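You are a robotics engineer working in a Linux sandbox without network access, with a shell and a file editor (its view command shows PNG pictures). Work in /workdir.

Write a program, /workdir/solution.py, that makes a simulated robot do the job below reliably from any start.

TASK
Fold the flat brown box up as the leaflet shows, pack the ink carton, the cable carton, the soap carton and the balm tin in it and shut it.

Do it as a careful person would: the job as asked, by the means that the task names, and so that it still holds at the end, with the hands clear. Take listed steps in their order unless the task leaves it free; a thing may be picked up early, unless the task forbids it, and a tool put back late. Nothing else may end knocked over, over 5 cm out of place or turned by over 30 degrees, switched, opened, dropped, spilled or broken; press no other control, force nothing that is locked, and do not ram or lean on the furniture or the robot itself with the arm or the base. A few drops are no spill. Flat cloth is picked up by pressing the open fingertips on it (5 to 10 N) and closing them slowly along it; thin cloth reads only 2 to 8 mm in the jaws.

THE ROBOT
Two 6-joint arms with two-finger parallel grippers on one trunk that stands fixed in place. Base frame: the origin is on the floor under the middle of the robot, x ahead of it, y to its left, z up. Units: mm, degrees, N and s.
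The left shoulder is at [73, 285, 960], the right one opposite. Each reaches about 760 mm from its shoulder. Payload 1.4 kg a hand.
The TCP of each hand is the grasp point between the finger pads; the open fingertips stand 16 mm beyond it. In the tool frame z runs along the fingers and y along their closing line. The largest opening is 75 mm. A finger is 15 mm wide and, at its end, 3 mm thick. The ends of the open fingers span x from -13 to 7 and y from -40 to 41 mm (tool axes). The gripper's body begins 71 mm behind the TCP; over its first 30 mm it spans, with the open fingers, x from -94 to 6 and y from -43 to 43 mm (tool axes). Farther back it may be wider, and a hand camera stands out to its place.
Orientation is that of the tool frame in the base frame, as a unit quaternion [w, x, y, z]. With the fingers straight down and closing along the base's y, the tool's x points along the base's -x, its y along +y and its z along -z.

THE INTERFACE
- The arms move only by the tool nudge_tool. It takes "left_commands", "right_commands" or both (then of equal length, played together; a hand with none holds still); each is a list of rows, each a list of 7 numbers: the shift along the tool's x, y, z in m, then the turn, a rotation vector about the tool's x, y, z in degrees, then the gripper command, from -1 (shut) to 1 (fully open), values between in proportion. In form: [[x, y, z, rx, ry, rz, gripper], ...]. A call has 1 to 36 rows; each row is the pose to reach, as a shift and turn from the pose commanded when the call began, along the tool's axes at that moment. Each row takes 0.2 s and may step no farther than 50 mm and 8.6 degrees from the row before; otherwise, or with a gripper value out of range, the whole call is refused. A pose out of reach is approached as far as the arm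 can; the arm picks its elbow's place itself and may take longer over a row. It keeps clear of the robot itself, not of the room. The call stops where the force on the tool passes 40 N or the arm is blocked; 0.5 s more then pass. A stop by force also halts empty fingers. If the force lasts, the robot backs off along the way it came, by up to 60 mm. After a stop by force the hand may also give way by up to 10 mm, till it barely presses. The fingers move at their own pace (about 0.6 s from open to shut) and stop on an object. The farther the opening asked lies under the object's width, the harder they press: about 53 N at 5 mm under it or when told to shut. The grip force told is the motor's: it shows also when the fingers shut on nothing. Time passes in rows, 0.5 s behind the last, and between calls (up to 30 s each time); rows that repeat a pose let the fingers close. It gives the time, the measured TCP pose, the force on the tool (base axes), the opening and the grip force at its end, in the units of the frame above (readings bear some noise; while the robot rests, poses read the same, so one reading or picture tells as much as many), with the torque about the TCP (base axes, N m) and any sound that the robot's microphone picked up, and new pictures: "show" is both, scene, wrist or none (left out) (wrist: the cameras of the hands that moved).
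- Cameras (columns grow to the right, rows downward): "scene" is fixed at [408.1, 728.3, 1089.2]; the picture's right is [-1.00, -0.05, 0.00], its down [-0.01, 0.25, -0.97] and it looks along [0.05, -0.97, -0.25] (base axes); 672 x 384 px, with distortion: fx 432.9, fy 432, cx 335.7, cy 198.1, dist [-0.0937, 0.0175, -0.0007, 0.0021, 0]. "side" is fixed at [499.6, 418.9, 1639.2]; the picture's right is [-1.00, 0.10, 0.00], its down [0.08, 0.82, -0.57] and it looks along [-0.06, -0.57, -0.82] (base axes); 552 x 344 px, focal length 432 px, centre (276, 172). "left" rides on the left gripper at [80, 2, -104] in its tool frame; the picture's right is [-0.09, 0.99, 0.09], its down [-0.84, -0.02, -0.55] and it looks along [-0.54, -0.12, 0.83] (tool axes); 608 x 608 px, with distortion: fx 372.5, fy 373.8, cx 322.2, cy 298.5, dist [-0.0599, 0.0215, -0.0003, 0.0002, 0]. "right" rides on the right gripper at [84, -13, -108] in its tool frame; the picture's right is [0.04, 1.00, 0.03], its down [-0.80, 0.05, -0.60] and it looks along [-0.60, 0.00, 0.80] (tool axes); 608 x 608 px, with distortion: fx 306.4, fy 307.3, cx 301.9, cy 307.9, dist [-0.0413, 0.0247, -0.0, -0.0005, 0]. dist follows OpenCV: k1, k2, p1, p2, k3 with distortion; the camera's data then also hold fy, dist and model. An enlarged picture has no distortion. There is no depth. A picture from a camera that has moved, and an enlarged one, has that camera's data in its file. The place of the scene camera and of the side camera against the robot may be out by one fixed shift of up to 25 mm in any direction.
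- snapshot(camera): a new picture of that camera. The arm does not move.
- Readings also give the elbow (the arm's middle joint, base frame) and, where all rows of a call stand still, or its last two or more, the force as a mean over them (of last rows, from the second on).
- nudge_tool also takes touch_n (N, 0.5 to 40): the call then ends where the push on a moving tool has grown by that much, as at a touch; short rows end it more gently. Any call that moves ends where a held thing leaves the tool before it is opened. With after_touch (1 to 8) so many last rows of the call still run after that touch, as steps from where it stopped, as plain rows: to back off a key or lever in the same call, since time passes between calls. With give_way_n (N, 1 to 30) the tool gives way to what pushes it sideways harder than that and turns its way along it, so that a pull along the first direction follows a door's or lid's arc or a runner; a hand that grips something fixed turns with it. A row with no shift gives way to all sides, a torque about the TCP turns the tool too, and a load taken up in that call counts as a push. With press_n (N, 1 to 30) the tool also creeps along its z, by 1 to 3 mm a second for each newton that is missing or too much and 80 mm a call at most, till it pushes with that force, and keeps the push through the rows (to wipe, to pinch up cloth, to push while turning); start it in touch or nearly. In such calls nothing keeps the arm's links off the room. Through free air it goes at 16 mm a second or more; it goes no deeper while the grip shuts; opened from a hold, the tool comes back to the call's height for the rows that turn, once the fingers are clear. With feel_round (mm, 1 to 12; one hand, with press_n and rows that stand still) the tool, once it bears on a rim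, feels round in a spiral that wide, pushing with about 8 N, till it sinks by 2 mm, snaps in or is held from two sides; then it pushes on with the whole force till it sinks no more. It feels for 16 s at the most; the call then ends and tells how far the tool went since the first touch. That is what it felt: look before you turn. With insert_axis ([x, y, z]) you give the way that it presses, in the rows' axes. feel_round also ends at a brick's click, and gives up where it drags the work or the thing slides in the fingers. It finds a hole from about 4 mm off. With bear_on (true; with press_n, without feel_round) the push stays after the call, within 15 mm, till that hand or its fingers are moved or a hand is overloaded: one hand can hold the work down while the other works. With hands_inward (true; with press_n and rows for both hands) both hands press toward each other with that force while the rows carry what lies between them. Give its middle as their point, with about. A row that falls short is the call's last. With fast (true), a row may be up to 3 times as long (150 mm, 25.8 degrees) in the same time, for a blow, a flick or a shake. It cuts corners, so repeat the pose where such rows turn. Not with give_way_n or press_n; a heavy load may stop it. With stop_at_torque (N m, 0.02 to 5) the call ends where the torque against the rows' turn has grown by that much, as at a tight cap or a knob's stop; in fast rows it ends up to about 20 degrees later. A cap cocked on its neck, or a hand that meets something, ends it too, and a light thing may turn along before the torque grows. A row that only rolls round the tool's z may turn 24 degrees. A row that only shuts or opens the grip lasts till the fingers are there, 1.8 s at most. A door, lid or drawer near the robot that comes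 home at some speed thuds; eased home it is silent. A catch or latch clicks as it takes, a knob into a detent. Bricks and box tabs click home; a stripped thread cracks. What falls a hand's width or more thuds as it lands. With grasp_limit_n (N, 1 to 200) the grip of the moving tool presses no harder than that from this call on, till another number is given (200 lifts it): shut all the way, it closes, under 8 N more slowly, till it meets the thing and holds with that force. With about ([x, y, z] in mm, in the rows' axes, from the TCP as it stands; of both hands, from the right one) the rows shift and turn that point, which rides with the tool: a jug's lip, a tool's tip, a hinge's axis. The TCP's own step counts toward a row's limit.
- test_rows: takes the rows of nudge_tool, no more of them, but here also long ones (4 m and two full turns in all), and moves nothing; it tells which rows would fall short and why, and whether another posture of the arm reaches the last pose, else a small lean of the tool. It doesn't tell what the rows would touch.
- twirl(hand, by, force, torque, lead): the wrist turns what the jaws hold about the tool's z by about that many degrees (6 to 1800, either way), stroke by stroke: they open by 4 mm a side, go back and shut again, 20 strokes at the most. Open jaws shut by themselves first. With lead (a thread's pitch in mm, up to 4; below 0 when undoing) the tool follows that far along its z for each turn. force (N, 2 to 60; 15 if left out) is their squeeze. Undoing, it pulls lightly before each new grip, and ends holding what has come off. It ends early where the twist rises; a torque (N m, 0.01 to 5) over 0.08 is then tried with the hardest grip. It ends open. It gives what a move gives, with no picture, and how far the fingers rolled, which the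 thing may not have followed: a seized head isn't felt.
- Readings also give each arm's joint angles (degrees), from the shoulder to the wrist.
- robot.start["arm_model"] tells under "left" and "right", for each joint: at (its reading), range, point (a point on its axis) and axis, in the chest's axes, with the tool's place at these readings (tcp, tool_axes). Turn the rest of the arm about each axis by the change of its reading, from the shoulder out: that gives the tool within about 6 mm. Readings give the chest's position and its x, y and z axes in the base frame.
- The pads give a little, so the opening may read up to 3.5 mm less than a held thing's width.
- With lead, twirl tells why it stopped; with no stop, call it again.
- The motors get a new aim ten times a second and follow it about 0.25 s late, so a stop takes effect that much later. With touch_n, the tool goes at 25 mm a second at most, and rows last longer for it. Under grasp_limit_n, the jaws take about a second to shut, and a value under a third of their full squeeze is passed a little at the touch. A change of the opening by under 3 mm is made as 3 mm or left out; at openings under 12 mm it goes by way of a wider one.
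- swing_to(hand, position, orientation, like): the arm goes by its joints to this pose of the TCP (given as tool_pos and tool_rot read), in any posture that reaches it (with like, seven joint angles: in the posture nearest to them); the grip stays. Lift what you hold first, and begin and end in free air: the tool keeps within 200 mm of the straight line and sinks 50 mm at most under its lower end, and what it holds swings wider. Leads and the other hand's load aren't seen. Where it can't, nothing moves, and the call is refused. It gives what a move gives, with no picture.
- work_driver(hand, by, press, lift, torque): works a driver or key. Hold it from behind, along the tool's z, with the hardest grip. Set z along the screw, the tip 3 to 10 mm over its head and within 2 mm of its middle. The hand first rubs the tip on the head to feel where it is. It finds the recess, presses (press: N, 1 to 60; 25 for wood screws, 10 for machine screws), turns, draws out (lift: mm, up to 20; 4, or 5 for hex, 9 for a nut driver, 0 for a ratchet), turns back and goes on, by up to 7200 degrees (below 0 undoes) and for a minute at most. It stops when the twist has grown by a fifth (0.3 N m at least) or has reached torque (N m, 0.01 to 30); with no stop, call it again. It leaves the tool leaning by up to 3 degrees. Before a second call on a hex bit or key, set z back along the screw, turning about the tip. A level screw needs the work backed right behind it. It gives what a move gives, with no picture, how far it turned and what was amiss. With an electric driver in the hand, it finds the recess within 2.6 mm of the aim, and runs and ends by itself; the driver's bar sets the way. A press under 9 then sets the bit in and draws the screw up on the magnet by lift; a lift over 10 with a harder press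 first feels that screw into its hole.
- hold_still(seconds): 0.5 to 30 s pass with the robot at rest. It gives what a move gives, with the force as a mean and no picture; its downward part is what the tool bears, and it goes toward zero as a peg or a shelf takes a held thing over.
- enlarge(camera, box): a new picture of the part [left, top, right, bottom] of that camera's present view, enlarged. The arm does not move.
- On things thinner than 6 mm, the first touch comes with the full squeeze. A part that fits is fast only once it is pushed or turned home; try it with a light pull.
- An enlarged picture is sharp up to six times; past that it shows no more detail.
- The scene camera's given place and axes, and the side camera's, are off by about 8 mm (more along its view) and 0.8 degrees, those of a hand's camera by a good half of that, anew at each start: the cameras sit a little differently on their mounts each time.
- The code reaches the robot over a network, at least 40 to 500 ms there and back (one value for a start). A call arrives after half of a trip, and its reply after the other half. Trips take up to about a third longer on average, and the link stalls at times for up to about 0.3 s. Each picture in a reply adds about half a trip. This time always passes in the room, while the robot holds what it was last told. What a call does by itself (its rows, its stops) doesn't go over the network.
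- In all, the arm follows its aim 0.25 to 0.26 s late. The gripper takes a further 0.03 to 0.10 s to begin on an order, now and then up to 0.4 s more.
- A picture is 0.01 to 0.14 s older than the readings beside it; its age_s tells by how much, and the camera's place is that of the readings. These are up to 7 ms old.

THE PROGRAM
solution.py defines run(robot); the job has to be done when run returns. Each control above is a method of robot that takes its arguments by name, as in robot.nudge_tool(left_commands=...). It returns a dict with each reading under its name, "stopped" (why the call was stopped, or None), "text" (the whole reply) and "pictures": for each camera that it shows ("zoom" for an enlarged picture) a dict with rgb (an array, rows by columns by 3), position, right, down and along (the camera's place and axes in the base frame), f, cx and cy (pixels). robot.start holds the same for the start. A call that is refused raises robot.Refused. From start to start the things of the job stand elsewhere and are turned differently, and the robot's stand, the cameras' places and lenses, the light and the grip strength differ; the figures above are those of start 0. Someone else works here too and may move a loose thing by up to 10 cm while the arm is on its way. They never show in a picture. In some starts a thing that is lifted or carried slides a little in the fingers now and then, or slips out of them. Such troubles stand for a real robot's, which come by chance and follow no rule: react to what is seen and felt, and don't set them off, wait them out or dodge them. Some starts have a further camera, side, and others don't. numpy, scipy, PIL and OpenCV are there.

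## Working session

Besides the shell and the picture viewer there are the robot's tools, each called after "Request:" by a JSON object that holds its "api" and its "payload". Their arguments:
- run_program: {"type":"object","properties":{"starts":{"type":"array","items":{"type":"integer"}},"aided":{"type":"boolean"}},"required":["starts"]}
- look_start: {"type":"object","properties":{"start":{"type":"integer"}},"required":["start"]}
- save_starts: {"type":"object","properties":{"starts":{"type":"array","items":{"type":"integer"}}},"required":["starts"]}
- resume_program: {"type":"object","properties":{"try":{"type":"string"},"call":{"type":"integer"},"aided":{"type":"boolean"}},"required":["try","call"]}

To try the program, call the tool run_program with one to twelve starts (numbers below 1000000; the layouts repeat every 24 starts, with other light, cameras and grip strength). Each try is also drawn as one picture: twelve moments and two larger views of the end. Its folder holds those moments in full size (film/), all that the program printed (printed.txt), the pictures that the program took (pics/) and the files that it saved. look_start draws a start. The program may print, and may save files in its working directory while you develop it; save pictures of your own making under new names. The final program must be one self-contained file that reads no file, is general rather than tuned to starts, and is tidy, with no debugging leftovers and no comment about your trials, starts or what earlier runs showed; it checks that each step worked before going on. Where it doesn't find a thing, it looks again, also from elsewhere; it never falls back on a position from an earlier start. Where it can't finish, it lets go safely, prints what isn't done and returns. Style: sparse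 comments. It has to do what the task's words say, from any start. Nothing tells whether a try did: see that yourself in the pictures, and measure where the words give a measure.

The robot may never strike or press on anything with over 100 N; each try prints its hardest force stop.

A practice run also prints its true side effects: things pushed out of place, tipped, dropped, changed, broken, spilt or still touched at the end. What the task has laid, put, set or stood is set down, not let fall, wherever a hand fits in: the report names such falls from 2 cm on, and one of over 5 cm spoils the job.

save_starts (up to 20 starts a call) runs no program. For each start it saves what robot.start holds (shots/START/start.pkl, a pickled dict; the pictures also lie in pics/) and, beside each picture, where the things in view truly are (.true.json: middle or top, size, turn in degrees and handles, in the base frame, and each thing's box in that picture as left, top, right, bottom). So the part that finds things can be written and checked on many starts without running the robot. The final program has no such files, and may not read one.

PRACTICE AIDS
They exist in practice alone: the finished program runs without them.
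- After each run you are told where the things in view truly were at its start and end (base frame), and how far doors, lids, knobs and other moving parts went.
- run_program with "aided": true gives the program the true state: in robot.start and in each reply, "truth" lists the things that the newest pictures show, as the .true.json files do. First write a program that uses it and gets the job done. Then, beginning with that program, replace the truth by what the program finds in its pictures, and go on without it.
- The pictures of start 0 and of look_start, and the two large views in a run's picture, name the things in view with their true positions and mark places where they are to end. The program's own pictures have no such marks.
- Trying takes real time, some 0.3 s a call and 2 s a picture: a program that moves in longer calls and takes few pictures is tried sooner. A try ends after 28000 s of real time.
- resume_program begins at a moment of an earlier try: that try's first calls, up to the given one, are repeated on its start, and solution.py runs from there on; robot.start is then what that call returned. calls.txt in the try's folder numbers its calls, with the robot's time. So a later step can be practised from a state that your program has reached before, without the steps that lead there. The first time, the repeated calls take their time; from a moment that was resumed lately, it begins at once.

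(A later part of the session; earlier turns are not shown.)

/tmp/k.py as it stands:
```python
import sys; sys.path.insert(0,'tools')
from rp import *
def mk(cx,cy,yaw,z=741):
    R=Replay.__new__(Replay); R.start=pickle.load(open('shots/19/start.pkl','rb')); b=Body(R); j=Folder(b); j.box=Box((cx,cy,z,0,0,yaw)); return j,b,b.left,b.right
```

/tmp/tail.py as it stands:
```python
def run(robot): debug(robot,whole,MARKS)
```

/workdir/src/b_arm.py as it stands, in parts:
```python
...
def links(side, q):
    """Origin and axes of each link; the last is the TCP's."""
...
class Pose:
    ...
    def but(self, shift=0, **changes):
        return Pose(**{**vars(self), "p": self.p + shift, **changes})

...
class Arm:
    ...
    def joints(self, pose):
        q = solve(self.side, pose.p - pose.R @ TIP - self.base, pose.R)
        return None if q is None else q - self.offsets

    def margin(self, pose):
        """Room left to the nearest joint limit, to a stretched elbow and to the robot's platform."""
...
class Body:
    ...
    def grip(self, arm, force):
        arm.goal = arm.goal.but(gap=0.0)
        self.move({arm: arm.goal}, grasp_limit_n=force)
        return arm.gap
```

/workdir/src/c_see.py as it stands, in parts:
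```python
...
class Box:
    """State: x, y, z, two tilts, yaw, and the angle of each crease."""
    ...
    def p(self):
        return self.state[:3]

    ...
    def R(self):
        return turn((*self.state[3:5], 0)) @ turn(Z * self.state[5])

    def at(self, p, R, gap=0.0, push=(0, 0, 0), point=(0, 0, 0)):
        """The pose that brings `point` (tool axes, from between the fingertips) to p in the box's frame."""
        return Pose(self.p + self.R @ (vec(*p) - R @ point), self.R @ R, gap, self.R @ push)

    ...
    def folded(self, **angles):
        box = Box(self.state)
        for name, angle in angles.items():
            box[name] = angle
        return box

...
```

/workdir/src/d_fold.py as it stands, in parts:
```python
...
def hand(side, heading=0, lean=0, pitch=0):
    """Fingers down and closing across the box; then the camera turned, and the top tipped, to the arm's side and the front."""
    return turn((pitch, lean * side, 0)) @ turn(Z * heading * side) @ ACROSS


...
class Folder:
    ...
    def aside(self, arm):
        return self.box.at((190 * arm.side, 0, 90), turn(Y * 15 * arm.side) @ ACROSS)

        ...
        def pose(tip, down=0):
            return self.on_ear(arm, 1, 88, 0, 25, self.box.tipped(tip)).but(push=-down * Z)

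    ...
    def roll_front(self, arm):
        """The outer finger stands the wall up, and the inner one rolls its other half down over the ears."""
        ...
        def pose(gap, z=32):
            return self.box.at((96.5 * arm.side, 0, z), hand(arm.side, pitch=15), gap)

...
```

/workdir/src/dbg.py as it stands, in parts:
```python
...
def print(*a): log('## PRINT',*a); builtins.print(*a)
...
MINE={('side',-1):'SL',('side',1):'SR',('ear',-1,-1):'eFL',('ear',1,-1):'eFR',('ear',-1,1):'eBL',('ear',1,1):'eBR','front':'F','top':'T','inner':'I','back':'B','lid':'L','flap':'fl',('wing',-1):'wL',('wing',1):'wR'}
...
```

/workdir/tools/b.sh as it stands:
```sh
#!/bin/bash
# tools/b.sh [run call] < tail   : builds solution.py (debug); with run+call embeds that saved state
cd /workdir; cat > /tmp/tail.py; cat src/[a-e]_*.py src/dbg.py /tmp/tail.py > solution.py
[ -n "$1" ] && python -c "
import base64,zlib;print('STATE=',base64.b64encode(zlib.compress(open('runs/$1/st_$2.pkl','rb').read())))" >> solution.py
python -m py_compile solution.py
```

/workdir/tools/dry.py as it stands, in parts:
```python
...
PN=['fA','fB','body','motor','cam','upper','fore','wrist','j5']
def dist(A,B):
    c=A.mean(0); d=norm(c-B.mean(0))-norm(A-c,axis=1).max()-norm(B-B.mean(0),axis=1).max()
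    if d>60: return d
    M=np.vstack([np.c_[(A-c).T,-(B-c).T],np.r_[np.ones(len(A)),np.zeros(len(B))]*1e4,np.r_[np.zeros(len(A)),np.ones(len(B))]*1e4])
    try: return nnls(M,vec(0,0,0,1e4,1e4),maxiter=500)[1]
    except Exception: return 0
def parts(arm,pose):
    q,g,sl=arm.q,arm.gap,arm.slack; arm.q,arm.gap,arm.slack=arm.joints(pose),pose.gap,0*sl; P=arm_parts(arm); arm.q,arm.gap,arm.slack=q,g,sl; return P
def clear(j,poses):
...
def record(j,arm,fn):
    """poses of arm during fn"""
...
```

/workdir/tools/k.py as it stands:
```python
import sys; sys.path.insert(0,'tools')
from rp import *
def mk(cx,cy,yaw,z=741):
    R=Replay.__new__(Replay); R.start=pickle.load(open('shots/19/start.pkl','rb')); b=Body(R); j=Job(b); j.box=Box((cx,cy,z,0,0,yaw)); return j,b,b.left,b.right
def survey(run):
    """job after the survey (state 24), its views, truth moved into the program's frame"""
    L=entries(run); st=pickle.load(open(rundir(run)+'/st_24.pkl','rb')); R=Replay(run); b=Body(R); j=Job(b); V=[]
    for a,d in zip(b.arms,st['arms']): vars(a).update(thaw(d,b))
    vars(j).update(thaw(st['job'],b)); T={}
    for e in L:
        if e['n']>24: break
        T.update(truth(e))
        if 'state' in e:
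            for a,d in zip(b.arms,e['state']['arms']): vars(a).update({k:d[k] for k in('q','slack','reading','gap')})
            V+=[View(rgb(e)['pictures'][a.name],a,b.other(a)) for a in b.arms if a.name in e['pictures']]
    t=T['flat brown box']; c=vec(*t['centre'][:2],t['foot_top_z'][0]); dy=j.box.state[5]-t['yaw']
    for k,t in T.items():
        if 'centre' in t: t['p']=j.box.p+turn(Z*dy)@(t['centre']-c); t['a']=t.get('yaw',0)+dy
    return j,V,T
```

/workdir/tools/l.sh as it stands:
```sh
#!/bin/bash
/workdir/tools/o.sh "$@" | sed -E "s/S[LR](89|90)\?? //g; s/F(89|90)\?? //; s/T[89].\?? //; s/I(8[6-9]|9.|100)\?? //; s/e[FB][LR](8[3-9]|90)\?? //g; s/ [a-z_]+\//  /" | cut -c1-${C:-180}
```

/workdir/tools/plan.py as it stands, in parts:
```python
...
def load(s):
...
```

```bash
cd /workdir; awk '($1+0>=322 && $1+0<=366) || (/^##/ && f) {print} $1+0>=322{f=1} $1+0>366{exit}' runs/060_start10/out.txt | sed -E "s/S[LR](8[0-9]|90)\?? //g; s/e[FB][LR](8[3-9]|90)\?? //g" | cut -c1-170
```

```text
323 hold/hop L -56,-63,29 d -1,0,-1 f -1,0,4 g44 | 425,22,741,-93,0 F89 T91 I89
324 pinch/grip L -55,-63,29 d 0,1,-1 f -3,-1,5 g9 | 424,21,741,-93,0 F90 T91 I90
325 open_lid/hold L -57,-63,30 d -2,0,0 f 6,1,-11 g9 | 340,24,742,-89,0 F90 T91 I90
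326 raise_lid/hop R 171,179,55 d 1,0,-1 f 1,0,1 g0 | 340,24,742,-89,0 F90 T91 I90
327 open_lid/raise_lid L -57,-73,30 d -2,-3,0 f 10,6,-17 g9 | 334,24,755,-89,12 F90 T91 I90
328 open_lid/raise_lid R 101,190,20 d 1,3,-1 f -1,-1,-1 g0 | 336,26,755,-88,12 F90 T91 I90
329 open_lid/raise_lid L -58,-63,29 d -3,0,-1 f 3,0,-13 g9 R 101,186,20 d 1,-4,2 f -1,1,2 g0 | 344,26,744,-88,2 F90 T91 I90 L7 wR6
330 open_lid/raise_lid R 104,121,104 d 4,-5,-3 f -2,-1,0 g0 | 343,26,743,-88,2 F90 T91 I90 L8 wR6
331 open_lid/raise_lid R 90,42,113 d 5,1,-2 f -4,-3,-3 g0 | 339,23,743,-91,1 F90 T91 I90 L24 wR2
332 open_lid/raise_lid R 170,153,86 d 0,-1,-1 f -1,0,0 g0 | 339,23,742,-91,0 F90 T91 I90 B44
## 332 868s raise_lid(right) | 339,23,742,-91,0 F90 T91 I90 B44 L24?
333 open_lid/let_go L -59,-67,27 d -4,-4,-3 f 2,1,-2 g38 | 333,26,741,-90,0 F89 T90 I90 B42
334 let_go/hop L -205,-65,76 d 0,-2,1 f 2,1,-3 g38 | 333,25,741,-90,0 T90 B42 L9
335 look_from/rise L -205,-64,162 d 0,-1,0 f 2,0,-4 g38 R 170,154,163 d 0,0,0 f -1,0,0 g0 | 333,25,741,-90,0 T90 L9
336 look_from/travel L -190,-45,160 d 0,1,-2 f -2,0,2 g0 R 189,-46,163 d -1,0,1 f 3,-1,2 g0 | 333,25,741,-90,0 T90 I90
## 338 880s locate(back,lid) | 333,25,741,-90,0 F89? T90 I90 B42? L9?
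## box 338,21,737,-90 err [0.2 0.9 0.  0.4] sup 0.72 SL83/89 eFL105/90
339 reach/travel L -352,7,162 d -1,1,-1 f 0,-1,4 g73 R 360,-69,194 d -1,-2,1 f 0,0,-2 g40 | 333,25,741,-90,0 T90
340 shift/reach L -351,6,78 d 0,0,-1 f 0,0,3 g73 | 333,25,741,-90,0 T90
342 shift/shift L -373,16,31 d 1,0,0 f 0,0,-1 g73 | 333,25,741,-90,0 eBR86
344 shift/shift L -371,12,2 d 2,-3,-2 f 1,-1,4 g66 | 333,25,741,-90,0 eBR86
345 pinch/grip L -371,15,1 d 2,-1,-3 f 1,-1,7 g44 | 333,25,741,-90,0 eBR86
346 shift/carry L -40,7,68 d -2,0,-2 f 0,-1,7 g44 | 333,25,741,-90,0 F89 T90 I90 B42
347 shift/carry L -39,5,6 d -1,-2,-1 f 0,0,2 g44 | 333,25,741,-90,0 F89 T90 I90 B42
348 shift/shift L -38,5,6 d 0,-2,-2 f 0,-1,4 g55 | 333,25,741,-90,0 F89 T90 I90 B42
349 shift/shift L -38,-8,94 d 0,-1,-1 f 0,0,1 g74 | 333,25,741,-90,0 F89 T90 I90 B42
## 350 907s shift(cable carton) | 333,25,741,-90,0 F89 T90 I90 B42 L9?
## good cable carton 345,59,740 err 1,-1,0,1 tilt 0  inbox -40,6,10
351 reach/rise L -38,-7,163 d 0,0,0 f 0,1,-1 g74 | 333,25,741,-90,0 F89 T90 I90 B42 L9
352 reach/travel L -235,287,164 d 0,-1,1 f 0,-1,2 g74 R 361,-69,194 d -1,-1,1 f 0,0,-3 g40 | 333,25,741,-90,0 L9
353 shift/reach L -235,289,74 d 0,1,-2 f 0,-3,5 g74 | 333,25,741,-90,0 B42 L9
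355 shift/shift L -229,327,36 d -2,-1,1 f 0,-1,1 g74 | 333,25,741,-90,0 L9
357 shift/shift L -227,320,4 d 1,-7,-3 f 0,0,0 g69 | 333,25,741,-90,0 B42 L9
358 pinch/grip L -226,321,3 d 2,-6,-4 f -1,-1,1 g48 | 333,25,741,-90,0 B42 L9
359 shift/carry L 37,8,71 d -1,0,-2 f 0,-1,2 g48 | 256,-121,30,-111,22 
## > 359 shift/carry heard: click, click, thud
360 shift/carry L 38,8,10 d 0,0,0 f 0,0,0 g48 | 256,-121,30,-111,22 
361 shift/shift L 39,8,9 d 1,0,-1 f 0,0,0 g59 | 256,-121,30,-111,22 
362 shift/shift L 41,-12,95 d -2,0,0 f 0,-1,2 g74 | 256,-121,30,-111,22 
## 363 935s shift(ink carton) | 256,-121,30,-111,22 F89? T90? I90? B42? L9?
## good ink carton 348,-19,740 err 0,-3,3,1 tilt 0  inbox -134,42,719
364 reach/rise L 42,-12,162 d -1,0,-1 f 0,-1,2 g74 | 256,-121,30,-111,22 
365 reach/travel L -319,-71,193 d 0,-3,1 f 0,1,2 g42 R 221,133,163 d 1,1,0 f 0,0,1 g75 | 256,-121,30,-111,22 
366 shift/reach R 221,133,80 d 1,0,1 f 0,0,-2 g75 | 256,-121,30,-111,22 
```

```bash
cd /workdir; mkdir -p old/src_ctx8; cp src/[a-e]_*.py src/dbg.py old/src_ctx8/; for s in 1 6; do echo == $s; grep -E '^## (>|EXC|MISS|PRINT|box|[0-9]+ .*(fold_|tip_|raise_|roll_|shift|pull))' runs/060_start$s/out.txt | sed -E "s/S[LR](8[0-9]|90)\?? //g; s/e[FB][LR](8[3-9]|90)\?? //g" | cut -c1-140 | tail -42; done; cat /tmp/t.py; cat tools/dry.py
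```

```text
== 1
## box 413,-50,740,-101 err [0. 0. 0. 0.] sup 0.00 
## 36 64s shift(soap carton) | 408,-52,742,-101,0 
## 49 86s shift(balm tin) | 412,-53,742,-101,0 
## box 406,-20,740,-92 err [-0.7  0.4  0.  -0.2] sup 0.91 
## box 407,-21,740,-92 err [0. 0. 0. 0.] sup 0.00 
## box 407,-20,740,-92 err [-0.9  0.9  0.  -0.2] sup 0.87 
## 98 176s fold_side(right) | 403,-23,742,-92,0 eFR-35 eBR-35
## box 408,-20,740,-92 err [-0.9  0.7  0.  -0.1] sup 0.88 
## 113 212s fold_side(left) | 404,-23,742,-92,0 eFL-33 eFR-35 eBL-33 eBR-35
## box 409,-22,740,-92 err [-0.3  0.1  0.  -0.7] sup 0.87 
## 127 253s fold_ear(left,-1) | 405,-24,742,-91,0 eFR-35 eBL-33 eBR-35
## box 411,-20,740,-92 err [ 0.4 -0.1  0.  -0.2] sup 0.86 
## 141 295s fold_ear(right,-1) | 406,-22,742,-92,0 eBL-33 eBR-34
## MISS 152 Missed('the left hand cannot reach [476.  30. 770.]')
## box 411,-14,740,-94 err [-0.6  0.8  0.  -0.1] sup 0.85 T6/0
## box 410,-17,740,-94 err [-0.8  0.5  0.  -0.7] sup 0.84 eFL93/88
## 166 366s fold_ear(left,1) | 406,-19,742,-93,0 SL75 eBR-34
## box 410,-14,740,-93 err [-0.4  0.6  0.  -0.7] sup 0.86 eFL93/87
## 184 423s fold_ear(right,1) | 406,-16,742,-92,0 SL75 eBR86
## box 442,3,740,-111 err [-0.5  0.5  0.  -0.4] sup 0.88 eFR94/86
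## 193 451s tip_forward(right) | 438,1,742,-111,0 SL75 F30
## box 400,-17,740,-91 err [-0.4  0.4  0.  -0.2] sup 0.85 eFR97/86
## box 400,-14,740,-91 err [-0.6  0.4  0.  -0.1] sup 0.82 eFL79/88 eFR97/87
## 211 501s raise_front(right) | 396,-16,742,-91,0 F48 T53 I10
## > 218 lock_front/hop left hand OOR: row 9 (row 9: the arm would meet the other arm; short by 12.0 mm and 3.0 degrees)
## MISS 218 Missed('left hand out of reach')
## box 404,-23,740,-89 err [ 1.2  0.1  0.  -0.6] sup 0.74 eFL62/88 eFR97/87 T29/56 I88/58
## > 233 lock_front/hop left hand OOR: row 9 (row 9: the arm would meet the other arm; short by 10.0 mm and 3.0 degrees)
## MISS 233 Missed('left hand out of reach')
## box 431,-25,740,-88 err [ 0.4  0.4  0.  -0.5] sup 0.84 eFL60/88 eFR97/87 I106/58
## > 248 lock_front/hop left hand OOR: row 9 (row 9: the arm would meet the other arm; short by 12.0 mm and 3.0 degrees)
## MISS 248 Missed('left hand out of reach')
## box 441,-43,740,-85 err [ 0.9  0.2  0.  -0.4] sup 0.82 eFL60/87 eFR97/87 T89/45 I90/61
## > 262 attempt/roll_front stopped in row 3 (right hand): the held thing left the tool; the commanded pose is now the measured one
## > 264 lock_front/hop left hand OOR: row 9 (row 9: the arm would meet the other arm; short by 6.0 mm and 1.0 degrees)
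## PRINT Stopped: left hand out of reach. Not done: folding the tray, raising the back wall, packing, shutting the lid.
## MISS 264 None
== 6
## box 444,72,729,-99 err [0. 0. 0. 0.] sup 0.00 
## 36 75s shift(balm tin) | 452,73,733,-99,0 
## 48 97s pull(soap carton) | 452,73,733,-99,0 
## 48 97s shift(soap carton) | 452,73,733,-99,0 
## PRINT Stopped: the left hand cannot reach [ 544. -177.  767.]. Not done: laying the flat box out, folding the tray, raising the back wall
## MISS 51 None
import sys; sys.path.insert(0,'/workdir/tools')
from plan import *
cx,cy=map(float,sys.argv[1:3])
j,b,l,r=load(2); j.box=Box((cx,cy,735,0,0,-90)); b.robot.quiet=False; b.look=lambda *a:[]
j.locate=lambda *a:j.look_from([OVERVIEW],np.clip(j.box.p - (400, 0, 0), (-30, -60, 0), (40, 60, 0)))
j.pinch=lambda a,f,*k:b.grip(a,f)
j.place=Box(j.box.state); j.make_tray(); 
if len(sys.argv)>3: j.open_lid(); j.close_lid()
print(b.robot.t)
"""offline dry run: j,b,l,r=dry(cx,cy); call steps; prints per call min joint margin, arm-arm clearance, near panels"""
import sys; sys.path.insert(0,'/workdir/tools')
from k import *
from scipy.optimize import nnls
PN=['fA','fB','body','motor','cam','upper','fore','wrist','j5']
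def dist(A,B):
    c=A.mean(0); d=norm(c-B.mean(0))-norm(A-c,axis=1).max()-norm(B-B.mean(0),axis=1).max()
    if d>60: return d
    M=np.vstack([np.c_[(A-c).T,-(B-c).T],np.r_[np.ones(len(A)),np.zeros(len(B))]*1e4,np.r_[np.zeros(len(A)),np.ones(len(B))]*1e4])
    try: return nnls(M,vec(0,0,0,1e4,1e4),maxiter=500)[1]
    except Exception: return 0
def parts(arm,pose):
    q,g,sl=arm.q,arm.gap,arm.slack; arm.q,arm.gap,arm.slack=arm.joints(pose),pose.gap,0*sl; P=arm_parts(arm); arm.q,arm.gap,arm.slack=q,g,sl; return P
def clear(j,poses):
    P=[parts(a,p) for a,p in zip(j.body.arms,poses)]
    d=min((dist(A,B),PN[i]+'-'+PN[k]) for i,A in enumerate(P[0]) for k,B in enumerate(P[1])); near={}
    for a,Q in zip('LR',P):
        for n,O in zip(NAMES,j.box.outlines()):
            if n=='base': continue
            for i in (0,1,2,3,4,7,8):
                e=dist(Q[i],O)
                if e<8: near[a+PN[i][0]+':'+MINE[n]]=min(e,near.get(a+PN[i][0]+':'+MINE[n],99))
        h=min(q[:,2].min() for q in Q[2:])-j.box.p[2]
        if h<28: near[a+':table']=h
    return d,near
class Fake:
    Refused=Exception
    def __init__(s,j): s.j=j; s.seen={}; s.n=0; s.t=0; s.quiet=False; s.worst=[99,999]
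    def swing_to(s,**k): raise s.Refused
    def nudge_tool(s,**k):
        b=s.j.body; n=len(next(iter(s.seen.values()))); s.n+=1; s.t+=n*.2+.8; D=(999,''); N={}; M={}
        for i in range(n):
            ps=[s.seen[a][i] if a in s.seen else a.goal for a in b.arms]
            if i%2==0 or i==n-1:
                d,near=clear(s.j,ps); D=min(D,d)
                for key,v in near.items(): N[key]=min(v,N.get(key,99))
            for a in s.seen:
                m=a.margin(s.seen[a][i]); q=a.joints(s.seen[a][i]); w=np.minimum(q-LOW,HIGH-q); w[2]=(q[2]-22)/2
                M[a.name[0]]=min(M.get(a.name[0],(999,)),(round(m),'J%d'%(w.argmin()+1) if w.min()<m+.01 else 'plat'))
        tag='/'.join([f.name for f in traceback.extract_stack() if f.name not in('<module>','move','play','nudge_tool')][-2:])
        s.worst=[min(s.worst[0],*[m[0] for m in M.values()]),min(s.worst[1],round(D[0]))]
        if not s.quiet: print(s.n,tag,*[f'{a}:{m[0]}{m[1]}' for a,m in M.items()],f'gap {D[0]:.0f} {D[1]}'*(D[0]<45).__index__() if 0 else (f'gap {D[0]:.0f} {D[1]}' if D[0]<45 else ''),' '.join(f'{a}={v:.0f}' for a,v in N.items()))
        s.seen={}; out=dict(stopped=None,text='heard click',t=s.t)
        for a in b.arms:
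            q=a.joints(a.goal); p,R=links(a.side,q)[5]; x,y,z,w=Rotation.from_matrix(R).as_quat()
            out.update({a.name+'_tool_pos':p,a.name+'_tool_rot':[w,x,y,z],a.name+'_joint angles':np.insert(q,2,0),a.name+'_finger_gap':max(a.goal.gap,2.5),a.name+'_wrist_force':[0,0,0]})
        return out
_rows=Arm.rows
def dry(cx,cy=0,yaw=-90,z=741,**angles):
    j,b,l,r=mk(cx,cy,yaw,z); F=b.robot=Fake(j)
    def rows(a,poses): F.seen[a]=poses; return _rows(a,poses)
    Arm.rows=rows
    for n,v in MINE.items():
        for k,x in angles.items():
            if v==k or (k in('S','e','w') and v[0]==k): j.box[n]=x
    j.touch=lambda arm,pose:(b.move({arm:pose},30),0)[1]
    for a in b.arms: a.goal=j.aside(a); a.q=a.joints(a.goal); a.commanded=links(a.side,a.q)[5]
    return j,b,l,r
def record(j,arm,fn):
    """poses of arm during fn"""
    F=j.body.robot; out=[]; nt=F.nudge_tool; q=F.quiet; F.quiet=True
    def f(**k): out.extend(F.seen.get(arm,[])); return nt(**k)
    F.nudge_tool=f; fn(); del F.nudge_tool; F.quiet=q
    keep=[out[0]]
    for p in out:
        if norm(p.p-keep[-1].p)>15 or norm(turn_vector(p.R.T@keep[-1].R))>12: keep.append(p)
    return keep
```

View /workdir/start0/pics/000_side.png

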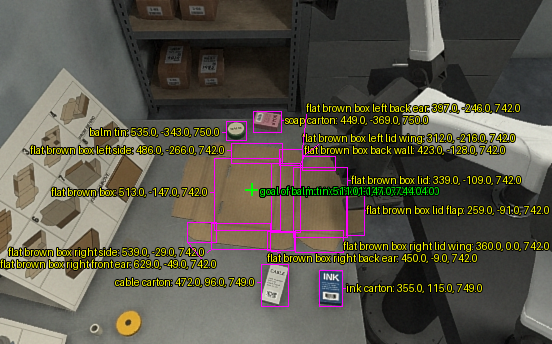

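```bash
cd /workdir; cat > tools/c.sh <<'E'
#!/bin/bash
# tools/c.sh run from to [width]
awk -v a=$2 -v b=$3 '$1+0>b{exit} $1+0>=a{f=1} f{print}' /workdir/runs/$1/out.txt | sed -E "s/S[LR](8[7-9]|90)\?? //g; s/e[FB][LR](8[6-9]|90)\?? ?//g; s/F(89|90)\?? //; s/T(89|9[01])\?? //; s/I(89|90)\?? ?//; s/ [a-z_]+\// /" | cut -c1-${4:-150}
E
chmod +x tools/c.sh; tools/c.sh 060_start1 142 166; tools/b.sh < tools/full.txt; python /tmp/t.py 407 -20 | sed -n '38,110p' | cut -c1-110
```

```text
142 hop R 42,-30,13 d 0,-2,1 f 1,0,2 g0 | 406,-22,742,-92,0 eBL-33 eBR-34
143 pin R 44,-33,0 d 2,-5,-3 f 1,0,-13 g0 | 406,-22,742,-92,0 eBL-33 eBR-34
144 hop L -114,71,34 d -1,1,-2 f 0,0,4 g72 | 406,-22,742,-92,0 eBL-33
145 fold_ear L -85,85,30 d -3,1,0 f 1,0,-4 g8 | 407,-22,742,-92,0 SL92 eBL25
146 grip L -84,84,29 d -3,-1,-1 f 0,0,-1 g2 | 407,-22,742,-92,0 eBL34
147 twist_ear L -85,47,31 d -1,7,1 f 0,-1,3 g3 | 406,-22,742,-92,0 eBL145 eBR-34
148 twist_ear L -75,67,31 d -4,4,1 f 1,0,-1 g2 | 406,-22,742,-92,0 
149 twist_ear L -75,65,70 d -5,1,0 f 1,0,-1 g24 | 406,-22,742,-92,0 eBL83 eBR-34
150 hop L -51,59,29 d 2,0,-1 f 1,0,-3 g46 | 406,-22,742,-92,0 eBL83 eBR-34
151 grip L -50,61,28 d 3,2,-2 f -1,0,1 g2 | 407,-22,742,-92,0 SL86 eBL96 eBR-34
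152 twist_ear L -74,29,28 d 6,7,-2 f -2,0,4 g3 | 410,-23,742,-94,0 eBL151 eBR-34
## MISS 152 Missed('the left hand cannot reach [476.  30. 770.]')
153 retreat L -73,32,28 d 2,3,0 f 0,0,1 g2 R 41,-31,2 d -2,1,1 f 1,0,1 g0 | 410,-22,742,-95,0 eBL151 eBR-34
154 retreat L -72,33,26 d 2,4,-2 f -1,0,3 g23 R 41,-31,2 d -2,1,1 f 1,0,1 g0 | 410,-22,742,-95,0 SL77 eBL135 eBR-34
155 retreat L -76,32,77 d 1,-2,4 f 1,0,-3 g23 R 64,-43,39 d 0,-3,-1 f 0,0,1 g0 | 407,-17,742,-94,0 SL75 eBR-34
156 rise L -107,-21,160 d 0,-3,0 f -1,1,4 g23 R 63,-42,159 d 0,-1,-1 f 1,0,2 g0 | 407,-17,742,-94,0 SL75 eBR-34
157 travel L -187,-76,160 d 1,1,0 f -2,0,2 g0 R 191,-64,158 d -1,-1,-3 f 3,0,3 g0 | 407,-17,742,-94,0 SL75 eBR-34
## 159 350s locate(front,top) | 407,-17,742,-94,0 SL75 eBR-34
## box 411,-14,740,-94 err [-0.6  0.8  0.  -0.1] sup 0.85 T6/0
160 hop R 44,-28,13 d 2,0,1 f -2,0,-4 g0 | 407,-17,742,-94,0 SL75 eBR-34
161 pin R 46,-31,1 d 4,-3,-2 f 0,0,-14 g0 | 407,-17,742,-94,0 SL75 eBR-34
162 hop L -190,0,91 d 0,0,1 f 1,0,-3 g0 | 407,-17,742,-94,0 SL75 eBR-34
163 rise L -191,-1,161 d -1,-1,0 f 0,0,0 g0 R 45,-26,158 d 3,2,-2 f 1,-1,3 g0 | 406,-19,742,-93,0 SL75 eBR-34
164 travel L -185,-83,159 d 0,0,-1 f -2,0,2 g0 R 194,-59,159 d -1,-3,-2 f 2,0,1 g0 | 406,-19,742,-93,0 SL75 eBR-34
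## 166 366s locate() | 406,-19,742,-93,0 SL75 eBR-34
## box 410,-17,740,-94 err [-0.8  0.5  0.  -0.7] sup 0.84 eFL93/88
## 166 366s fold_ear(left,1) | 406,-19,742,-93,0 SL75 eBR-34
38 look_from/travel l:27J4 r:11J4  
39 pin/hop l:18J3  
40 fold_ear/pin l:20J3  
41 fold_ear/hop r:7J6  
42 attempt/fold_ear r:8J6  Rf:eFR=0
43 <lambda>/grip r:13J6  
44 fold_ear/twist_ear r:19J6 gap 24 body-body Rf:SR=1
45 fold_ear/twist_ear r:42J3 gap 37 body-body Rf:SR=1
46 fold_ear/twist_ear r:42J3 gap 24 body-body Rf:SR=3
47 fold_ear/twist_ear r:43J3 gap 33 body-body 
48 fold_ear/hop r:37J3 gap 38 fore-j5 
49 look_from/rise l:13J4 r:23J4  
50 look_from/travel l:16J4 r:25J4  
51 pin/hop r:42J5  
52 fold_ear/pin r:49J3  Rf:SR=5 Rb:SR=6
53 fold_ear/hop l:22J3  Rf:SR=5 Rb:SR=6
54 attempt/fold_ear l:16J3  Lf:eBL=0 Rf:SR=5 Rb:SR=6
55 <lambda>/grip l:16J3  Rf:SR=5 Rb:SR=6
56 fold_ear/twist_ear l:1J6 gap 27 body-body Rf:SR=5 Rb:SR=6 Lf:SL=3
57 fold_ear/twist_ear l:7J6 gap 28 body-body Lf:SL=5 Rf:SR=5 Rb:SR=6
58 fold_ear/twist_ear l:19J3 gap 30 fB-body Rf:SR=5 Rb:SR=6
59 fold_ear/hop l:8J6 gap 35 cam-j5 Rf:SR=5 Rb:SR=6 Lf:SL=0
60 <lambda>/grip l:8J6 gap 36 cam-j5 Lf:SL=0 Lf:eBL=0 Rf:SR=5 Rb:SR=6
61 fold_ear/twist_ear l:15J6 gap 35 cam-j5 Lf:SL=0 Lf:eBL=0 Rf:SR=5 Rb:SR=6
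62 fold_ear/twist_ear l:2J6 gap 35 cam-j5 Lf:SL=0 Lf:eBL=0 Rf:SR=5 Rb:SR=6
63 fold_ear/twist_ear l:2J6 gap 36 cam-j5 Lf:SL=1 Lf:eBL=5 Rf:SR=5 Rb:SR=6
64 fold_ear/hop l:8J6 gap 44 cam-j5 Rf:SR=5 Rb:SR=6
65 look_from/rise l:24J4 r:42J3  
66 look_from/travel l:27J4 r:40J5  
67 pin/hop l:43J5  
68 fold_ear/pin l:46J3  Lf:SL=5 Lb:SL=6
69 fold_ear/hop r:26J3  Lf:SL=5 Lb:SL=6
70 attempt/fold_ear r:21J3  Lf:SL=5 Lb:SL=6 Rf:eBR=0
71 <lambda>/grip r:21J3  Lf:SL=5 Lb:SL=6
72 fold_ear/twist_ear r:3J6 gap 28 body-body Lf:SL=5 Lb:SL=6 Rf:SR=5
73 fold_ear/twist_ear r:9J6 gap 29 body-body Lf:SL=5 Lb:SL=6 Rf:SR=7
74 fold_ear/twist_ear r:24J3 gap 30 body-fA Lf:SL=5 Lb:SL=6
75 fold_ear/hop r:13J6 gap 32 j5-cam Lf:SL=5 Lb:SL=6 Rf:SR=0
76 <lambda>/grip r:13J6 gap 32 j5-cam Lf:SL=5 Lb:SL=6 Rf:SR=0 Rf:eBR=0
77 fold_ear/twist_ear r:19J6 gap 31 j5-cam Lf:SL=5 Lb:SL=6 Rf:SR=0 Rf:eBR=0
78 fold_ear/twist_ear r:7J6 gap 31 j5-cam Lf:SL=5 Lb:SL=6 Rf:SR=0 Rf:eBR=0
79 fold_ear/twist_ear r:7J6 gap 32 j5-cam Lf:SL=5 Lb:SL=6 Rf:SR=1 Rf:eBR=2
80 fold_ear/hop r:13J6 gap 40 j5-cam Lf:SL=5 Lb:SL=6
81 look_from/rise l:40J3 r:23J4  
82 look_from/travel l:40J5 r:25J4  
83 tip_forward/hop r:23J3 l:36J3  
84 <lambda>/grip r:25J3  Rf:eBR=0
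85 attempt/tip_forward r:22plat  Rf:eBR=0
86 attempt/tip_forward r:22plat  Rf:eBR=0
87 attempt/tip_forward r:23J3  
88 look_from/rise l:24J4 r:11J4  
89 look_from/travel l:26J4 r:12J4  
90 raise_front/hop r:18plat  
91 pin/hop l:27J3  
92 raise_front/pin l:29J3  
93 attempt/raise_front r:25plat  Rf:I=1
94 attempt/raise_front r:39plat gap 18 body-fB 
95 attempt/raise_front r:48J3 gap 20 body-fB 
96 look_from/rise l:20J3 r:46J3  
97 look_from/travel l:21J3 r:40J5  
98 roll_front/hop r:26plat  
99 pin/hop l:27J3  
100 roll_front/pin l:29J3  
101 attempt/roll_front r:25plat gap 4 body-body Rf:I=0 Rf:F=6 Rf:T=0 Rf:eFR=3
102 attempt/roll_front r:38J3 gap 6 body-body Rf:I=0 Rf:eFR=4
103 attempt/roll_front r:41J3 gap 16 j5-j5 Rf:I=0 Rf:eFR=3 Rb:I=4
104 lock_front/hop l:27J3 gap 1 body-j5 Rf:F=0 Rf:T=1 Rf:I=4 Rf:eFR=3
105 roll_front/lock_front l:41J3 gap 26 body-body Lf:F=4 Lf:T=0 Lf:I=2 Rf:F=0 Rf:T=1 Rf:I=4 Rf:eFR=3 Lf:eFL=7
106 roll_front/lock_front r:47J3 gap 26 body-body Lf:F=4 Lf:T=0 Lf:I=2 Lf:eFL=7 Rf:F=0 Rf:T=0 Rf:I=0 Rf:eFR=0
107 roll_front/lock_front r:47J3 gap 26 body-body Lf:F=4 Lf:T=0 Lf:I=2 Lf:eFL=7 Rf:F=0 Rf:T=0 Rf:I=0 Rf:eFR=1
108 roll_front/lock_front l:41J3 gap 26 body-body Lf:F=4 Lf:T=0 Lf:I=2 Lf:eFL=7 Rf:F=2 Rf:T=3 Rf:I=3 Rf:eFR=5
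109 roll_front/lock_front r:45J3 gap 26 body-fB Lf:F=4 Lf:T=0 Lf:I=2 Lf:eFL=7
110 roll_front/lock_front l:40J3 gap 20 body-fB Lf:F=4 Lf:T=0 Lf:I=2 Lf:eFL=7
```

```bash
cd /workdir; cat tools/ed.py; cat tools/plan.py | head -30; cat > /tmp/o.py <<'E'
import sys; sys.path.insert(0,'/workdir/tools')
from plan import *
j,b,l,r=load(2); b.look=lambda *a:[]
j.pinch=lambda a,f,*k:b.grip(a,f); j.lock_front=lambda a:0; j.pin=lambda *a:0
cases=[]
for cx,cy in ((392,-30),(410,-30),(392,30),(410,30)):
    j.box=Box((cx,cy,735,0,0,-90))
    for n,v in MINE.items():
        if v[0] in 'Se': j.box[n]=88
    j.box=j.box.folded(front=48,top=54,inner=13); B=j.box
    for a in b.arms: a.goal=j.aside(a); a.q=a.joints(a.goal); a.commanded=links(a.side,a.q)[5]
    P=record(j,r,lambda:j.roll_front(r)); P=[p for p in P if (B.R.T@(p.p-B.p))[2]<70]
    cases.append((B,[parts(r,p) for p in P]))
print([len(c[1]) for c in cases])
for x,y,h,ln,pt in [(45,33,70,22,0),(45,33,80,22,0),(45,33,90,22,0),(45,33,100,22,0),(45,33,70,28,0),(45,33,90,28,0),(50,33,90,24,0),(45,33,70,22,-6),(45,28,70,22,-8),(45,28,90,26,-8),(40,30,90,32,-5),(45,33,55,22,0)]:
    D=[];N={};M=99
    for B,PP in cases:
        j.box=B; pose=B.at((-x,y,3),hand(-1,h,ln,pt)); Q=parts(l,pose); M=min(M,l.margin(pose),l.margin(pose.but(75*Z)))
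        D.append(min((round(dist(A,C)),PN[i]+'-'+PN[k]) for P in PP for i,A in enumerate(Q) for k,C in enumerate(P)))
        _,near=clear(j,[pose,j.aside(r)])
        N.update({k:round(v) for k,v in near.items() if k[0]=='L'})
    print((x,y,h,ln,pt),round(M),D,N)
E
python /tmp/o.py
```

```text
def sub(f,*pairs):
    f='/workdir/src/'+f+'.py'; s=open(f).read()
    for a,b in zip(pairs[::2],pairs[1::2]):
        if isinstance(a,tuple):
            i=s.index(a[0]); k=s.index(a[1],i) if a[1] else len(s); s=s[:i]+b+s[k:]
        else:
            assert s.count(a)==1,(f,a,s.count(a)); s=s.replace(a,b)
    open(f,'w').write(s)
import sys; sys.path.insert(0,'/workdir/tools')
from dry import *
import dry as D
def load(s):
    f=f'/tmp/sv{s}.pkl'
    if not os.path.exists(f):
        j,V,T=survey(f'025_start{s}' if s<12 else sorted(glob.glob(f'runs/*_start{s}/st_24.pkl'))[0].split('/')[1]); tb=Table(V,j.box); P=Plan(V,j.box.p[2]+18); G={n:P.find(n,tb) for n in GOODS}
        tb.forget(j.box.outlines()+[g.outline() for g in G.values()]); tb.views=tb.seen=tb.colours=None
        pickle.dump(freeze([j.box,tb,G]),open(f,'wb'))
    j,b,l,r=dry(400); j.box,j.table,j.goods=thaw(pickle.load(open(f,'rb')),b); b.robot.quiet=True
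    for a in b.arms: a.goal=j.rest(a)
    return j,b,l,r
if __name__=='__main__':
  D.clear=lambda j,p:((99,''),{})
  ims=[]
  for s in map(int,sys.argv[1:]):
    j,b,l,r=load(s); tb=j.table; im=np.full(tb.taken.shape+(3,),90,'u1'); im[tb.inset(tb.points)<0]=30; im[tb.taken>0]=(0,0,160); out=[]
    P=lambda o,c:cv2.polylines(im,[tb.cells(x) for x in o],True,c)
    P(j.box.outlines(),(60,120,160)); P([g.outline() for g in j.goods.values()],(0,255,255))
    b.look=lambda *a:[]; j.spot=lambda n,*a:j.goods[n]
    def carry(good,g,spin,place,end):
        out.append(f'{good.name[:4]}:{g.arm.name[0]} t{g.tilt} r{g.roll} s{spin:.0f}>{end:.0f}'+'!'*(g.room<20)); w=good.width; good.width=0; Packer.carry(j,good,g,spin,place,end); good.width=w; j.goods[good.name]=place
        if j.box['front']<45: P([place.outline()],(0,255,0)); P([np.array([good.p,place.p])],(255,255,255))
    j.carry=carry; b.grip=lambda a,f:47
    mv=j.move
    def pull(g):
        seen=[]
        j.move=lambda p,*a,**k:(seen.append(p),mv(p,*a,**k)); Packer.pull(j,g); j.move=mv; a,c=[list(p.values())[0] for p in seen if isinstance(list(p.values())[0],list)][0]
        j.goods[g.name]=Good(g.name,g.p+c.p-a.p,g.yaw,g.scale); out.append(f'PULL {g.name[:4]} {ii(c.p-a.p)}'); P([j.goods[g.name].outline()],(255,0,255))
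    j.pull=pull; t0=time.time()
[9, 9, 9, 9]
(45, 33, 70, 22, 0) 25 [(5, 'body-body'), (5, 'body-body'), (5, 'body-body'), (5, 'body-body')] {}
(45, 33, 80, 22, 0) 26 [(0, 'body-body'), (0, 'body-body'), (0, 'body-body'), (0, 'body-body')] {}
(45, 33, 90, 22, 0) 28 [(0, 'body-body'), (0, 'body-body'), (0, 'body-body'), (0, 'body-body')] {}
(45, 33, 100, 22, 0) 29 [(0, 'body-body'), (0, 'body-body'), (0, 'body-body'), (0, 'body-body')] {}
(45, 33, 70, 28, 0) 28 [(8, 'body-body'), (8, 'body-body'), (8, 'body-body'), (8, 'body-body')] {}
(45, 33, 90, 28, 0) 31 [(0, 'body-body'), (0, 'body-body'), (0, 'body-body'), (0, 'body-body')] {}
(50, 33, 90, 24, 0) 29 [(0, 'body-body'), (0, 'body-body'), (0, 'body-body'), (0, 'body-body')] {}
(45, 33, 70, 22, -6) 19 [(14, 'body-fB'), (14, 'body-fB'), (14, 'body-fB'), (14, 'body-fB')] {'Lf:eBL': 5}
(45, 28, 70, 22, -8) 18 [(13, 'body-fB'), (13, 'body-fB'), (13, 'body-fB'), (13, 'body-fB')] {'Lf:eBL': 7}
(45, 28, 90, 26, -8) 24 [(0, 'body-body'), (0, 'body-body'), (0, 'body-body'), (0, 'body-body')] {'Lf:eBL': 8}
(40, 30, 90, 32, -5) 29 [(0, 'body-body'), (0, 'body-body'), (0, 'body-body'), (0, 'body-body')] {'Lf:eBL': 8}
(45, 33, 55, 22, 0) 24 [(17, 'body-fB'), (17, 'body-fB'), (17, 'body-fB'), (17, 'body-fB')] {'Lf:eBL': 3}
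```

```bash
cd /workdir; tools/c.sh 060_start6 36 56 170
```

```text
37 rise R 285,-51,173 d 1,-1,1 f 0,1,-3 g75 | 452,73,733,-99,0 
38 travel L -236,-214,201 d 0,2,-1 f 0,0,1 g40 R 183,199,171 d 0,-1,0 f 0,-1,2 g15 | 452,73,733,-99,0 
39 reach R 169,226,49 d -1,0,1 f 1,-1,3 g15 | 452,73,733,-99,0 
40 pull R 220,116,17 d 1,-2,-1 f 1,-2,-5 g15 | 452,73,733,-99,0 
41 pull R 220,115,47 d 0,0,-1 f 0,0,0 g15 | 452,73,733,-99,0 
42 rise R 221,115,170 d 1,-1,-1 f 0,-1,2 g15 | 452,73,733,-99,0 
43 travel L -202,-180,221 d -1,-1,0 f 0,1,1 g0 R 390,-84,222 d -1,-3,0 f 0,1,2 g0 | 452,73,733,-99,0 
46 travel L -201,-66,201 d -1,1,0 f 0,0,1 g0 R 352,26,200 d -1,3,-1 f 0,0,3 g0 | 452,73,733,-99,0 
## 48 97s search(soap carton) | 452,73,733,-99,0 
## 48 97s pull(soap carton) | 452,73,733,-99,0 
## 48 97s shift(soap carton) | 452,73,733,-99,0 
## good soap carton 534,-161,729 err 3,-1,0,1 tilt 0  inbox 217,122,7
49 travel L 181,90,173 d -2,1,1 f 0,1,-1 g72 R 434,-104,201 d -1,1,-1 f 0,0,1 g40 | 452,73,733,-99,0 
50 reach L 183,90,69 d 1,0,0 f 0,0,0 g72 | 452,73,733,-99,0 
## PRINT Stopped: the left hand cannot reach [ 544. -177.  767.]. Not done: laying the flat box out, folding the tray, raising the back wall, packing, shutting the lid.
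## MISS 51 None
52 retreat L 185,92,70 d 2,2,1 f 0,1,-1 g72 R 433,-103,201 d -1,0,0 f 0,0,0 g40 | 452,73,733,-99,0 
53 retreat L 185,92,70 d 2,3,1 f 0,0,-1 g72 R 433,-103,201 d -1,0,0 f 0,0,3 g61 | 452,73,733,-99,0 
54 retreat L 163,67,100 d 1,0,-2 f -1,-1,2 g72 R 433,-105,246 d -1,-2,0 f 0,0,0 g61 | 452,73,733,-99,0 
55 rise L 164,67,170 d 1,0,-1 f 0,-1,1 g72 | 452,73,733,-99,0 
56 travel L -235,-217,202 d 1,-2,1 f 0,1,2 g40 R 434,-104,200 d -1,1,-1 f 0,0,3 g40 | 452,73,733,-99,0 
## 56 118s end | 452,73,733,-99,0 
```

```bash
cd /workdir; sed -i 's/^for x,y,h,ln,pt in .*/for x,y,h,ln,pt in [(45,30,66,26,-3),(45,28,62,26,-3),(45,26,60,26,-5),(45,26,66,27,-7),(44,24,55,26,-4),(45,30,60,27,0)]:/' /tmp/o.py; sed -i 's/if e<8:/if e<NEAR[0]:/; s/^PN=/NEAR=[8]\nPN=/' tools/dry.py; sed -i 's/^cases=\[\]/cases=[]; NEAR[0]=20/' /tmp/o.py; python /tmp/o.py
```

```text
[9, 9, 9, 9]
(45, 30, 66, 26, -3) 25 [(13, 'body-fB'), (13, 'body-fB'), (13, 'body-fB'), (13, 'body-fB')] {'Lf:SL': 12, 'Lb:SL': 11, 'Lf:eBL': 8, 'Lb:eBL': 13}
(45, 28, 62, 26, -3) 25 [(15, 'body-fB'), (15, 'body-fB'), (15, 'body-fB'), (15, 'body-fB')] {'Lf:SL': 11, 'Lb:SL': 9, 'Lf:eBL': 8, 'Lb:eBL': 11}
(45, 26, 60, 26, -5) 23 [(18, 'body-fB'), (18, 'body-fB'), (18, 'body-fB'), (18, 'body-fB')] {'Lf:SL': 10, 'Lb:SL': 8, 'Lf:eBL': 7, 'Lb:eBL': 10}
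(45, 26, 66, 27, -7) 23 [(16, 'body-fB'), (16, 'body-fB'), (16, 'body-fB'), (16, 'body-fB')] {'Lf:SL': 11, 'Lb:SL': 8, 'Lf:eBL': 7, 'Lb:eBL': 9}
(44, 24, 55, 26, -4) 24 [(18, 'body-fB'), (18, 'body-fB'), (18, 'body-fB'), (18, 'body-fB')] {'Lf:SL': 10, 'Lb:SL': 8, 'Lf:eBL': 6, 'Lb:eBL': 11}
(45, 30, 60, 27, 0) 27 [(15, 'body-fB'), (15, 'body-fB'), (15, 'body-fB'), (15, 'body-fB')] {'Lf:SL': 10, 'Lb:SL': 10, 'Lf:eBL': 8, 'Lb:eBL': 12}
```

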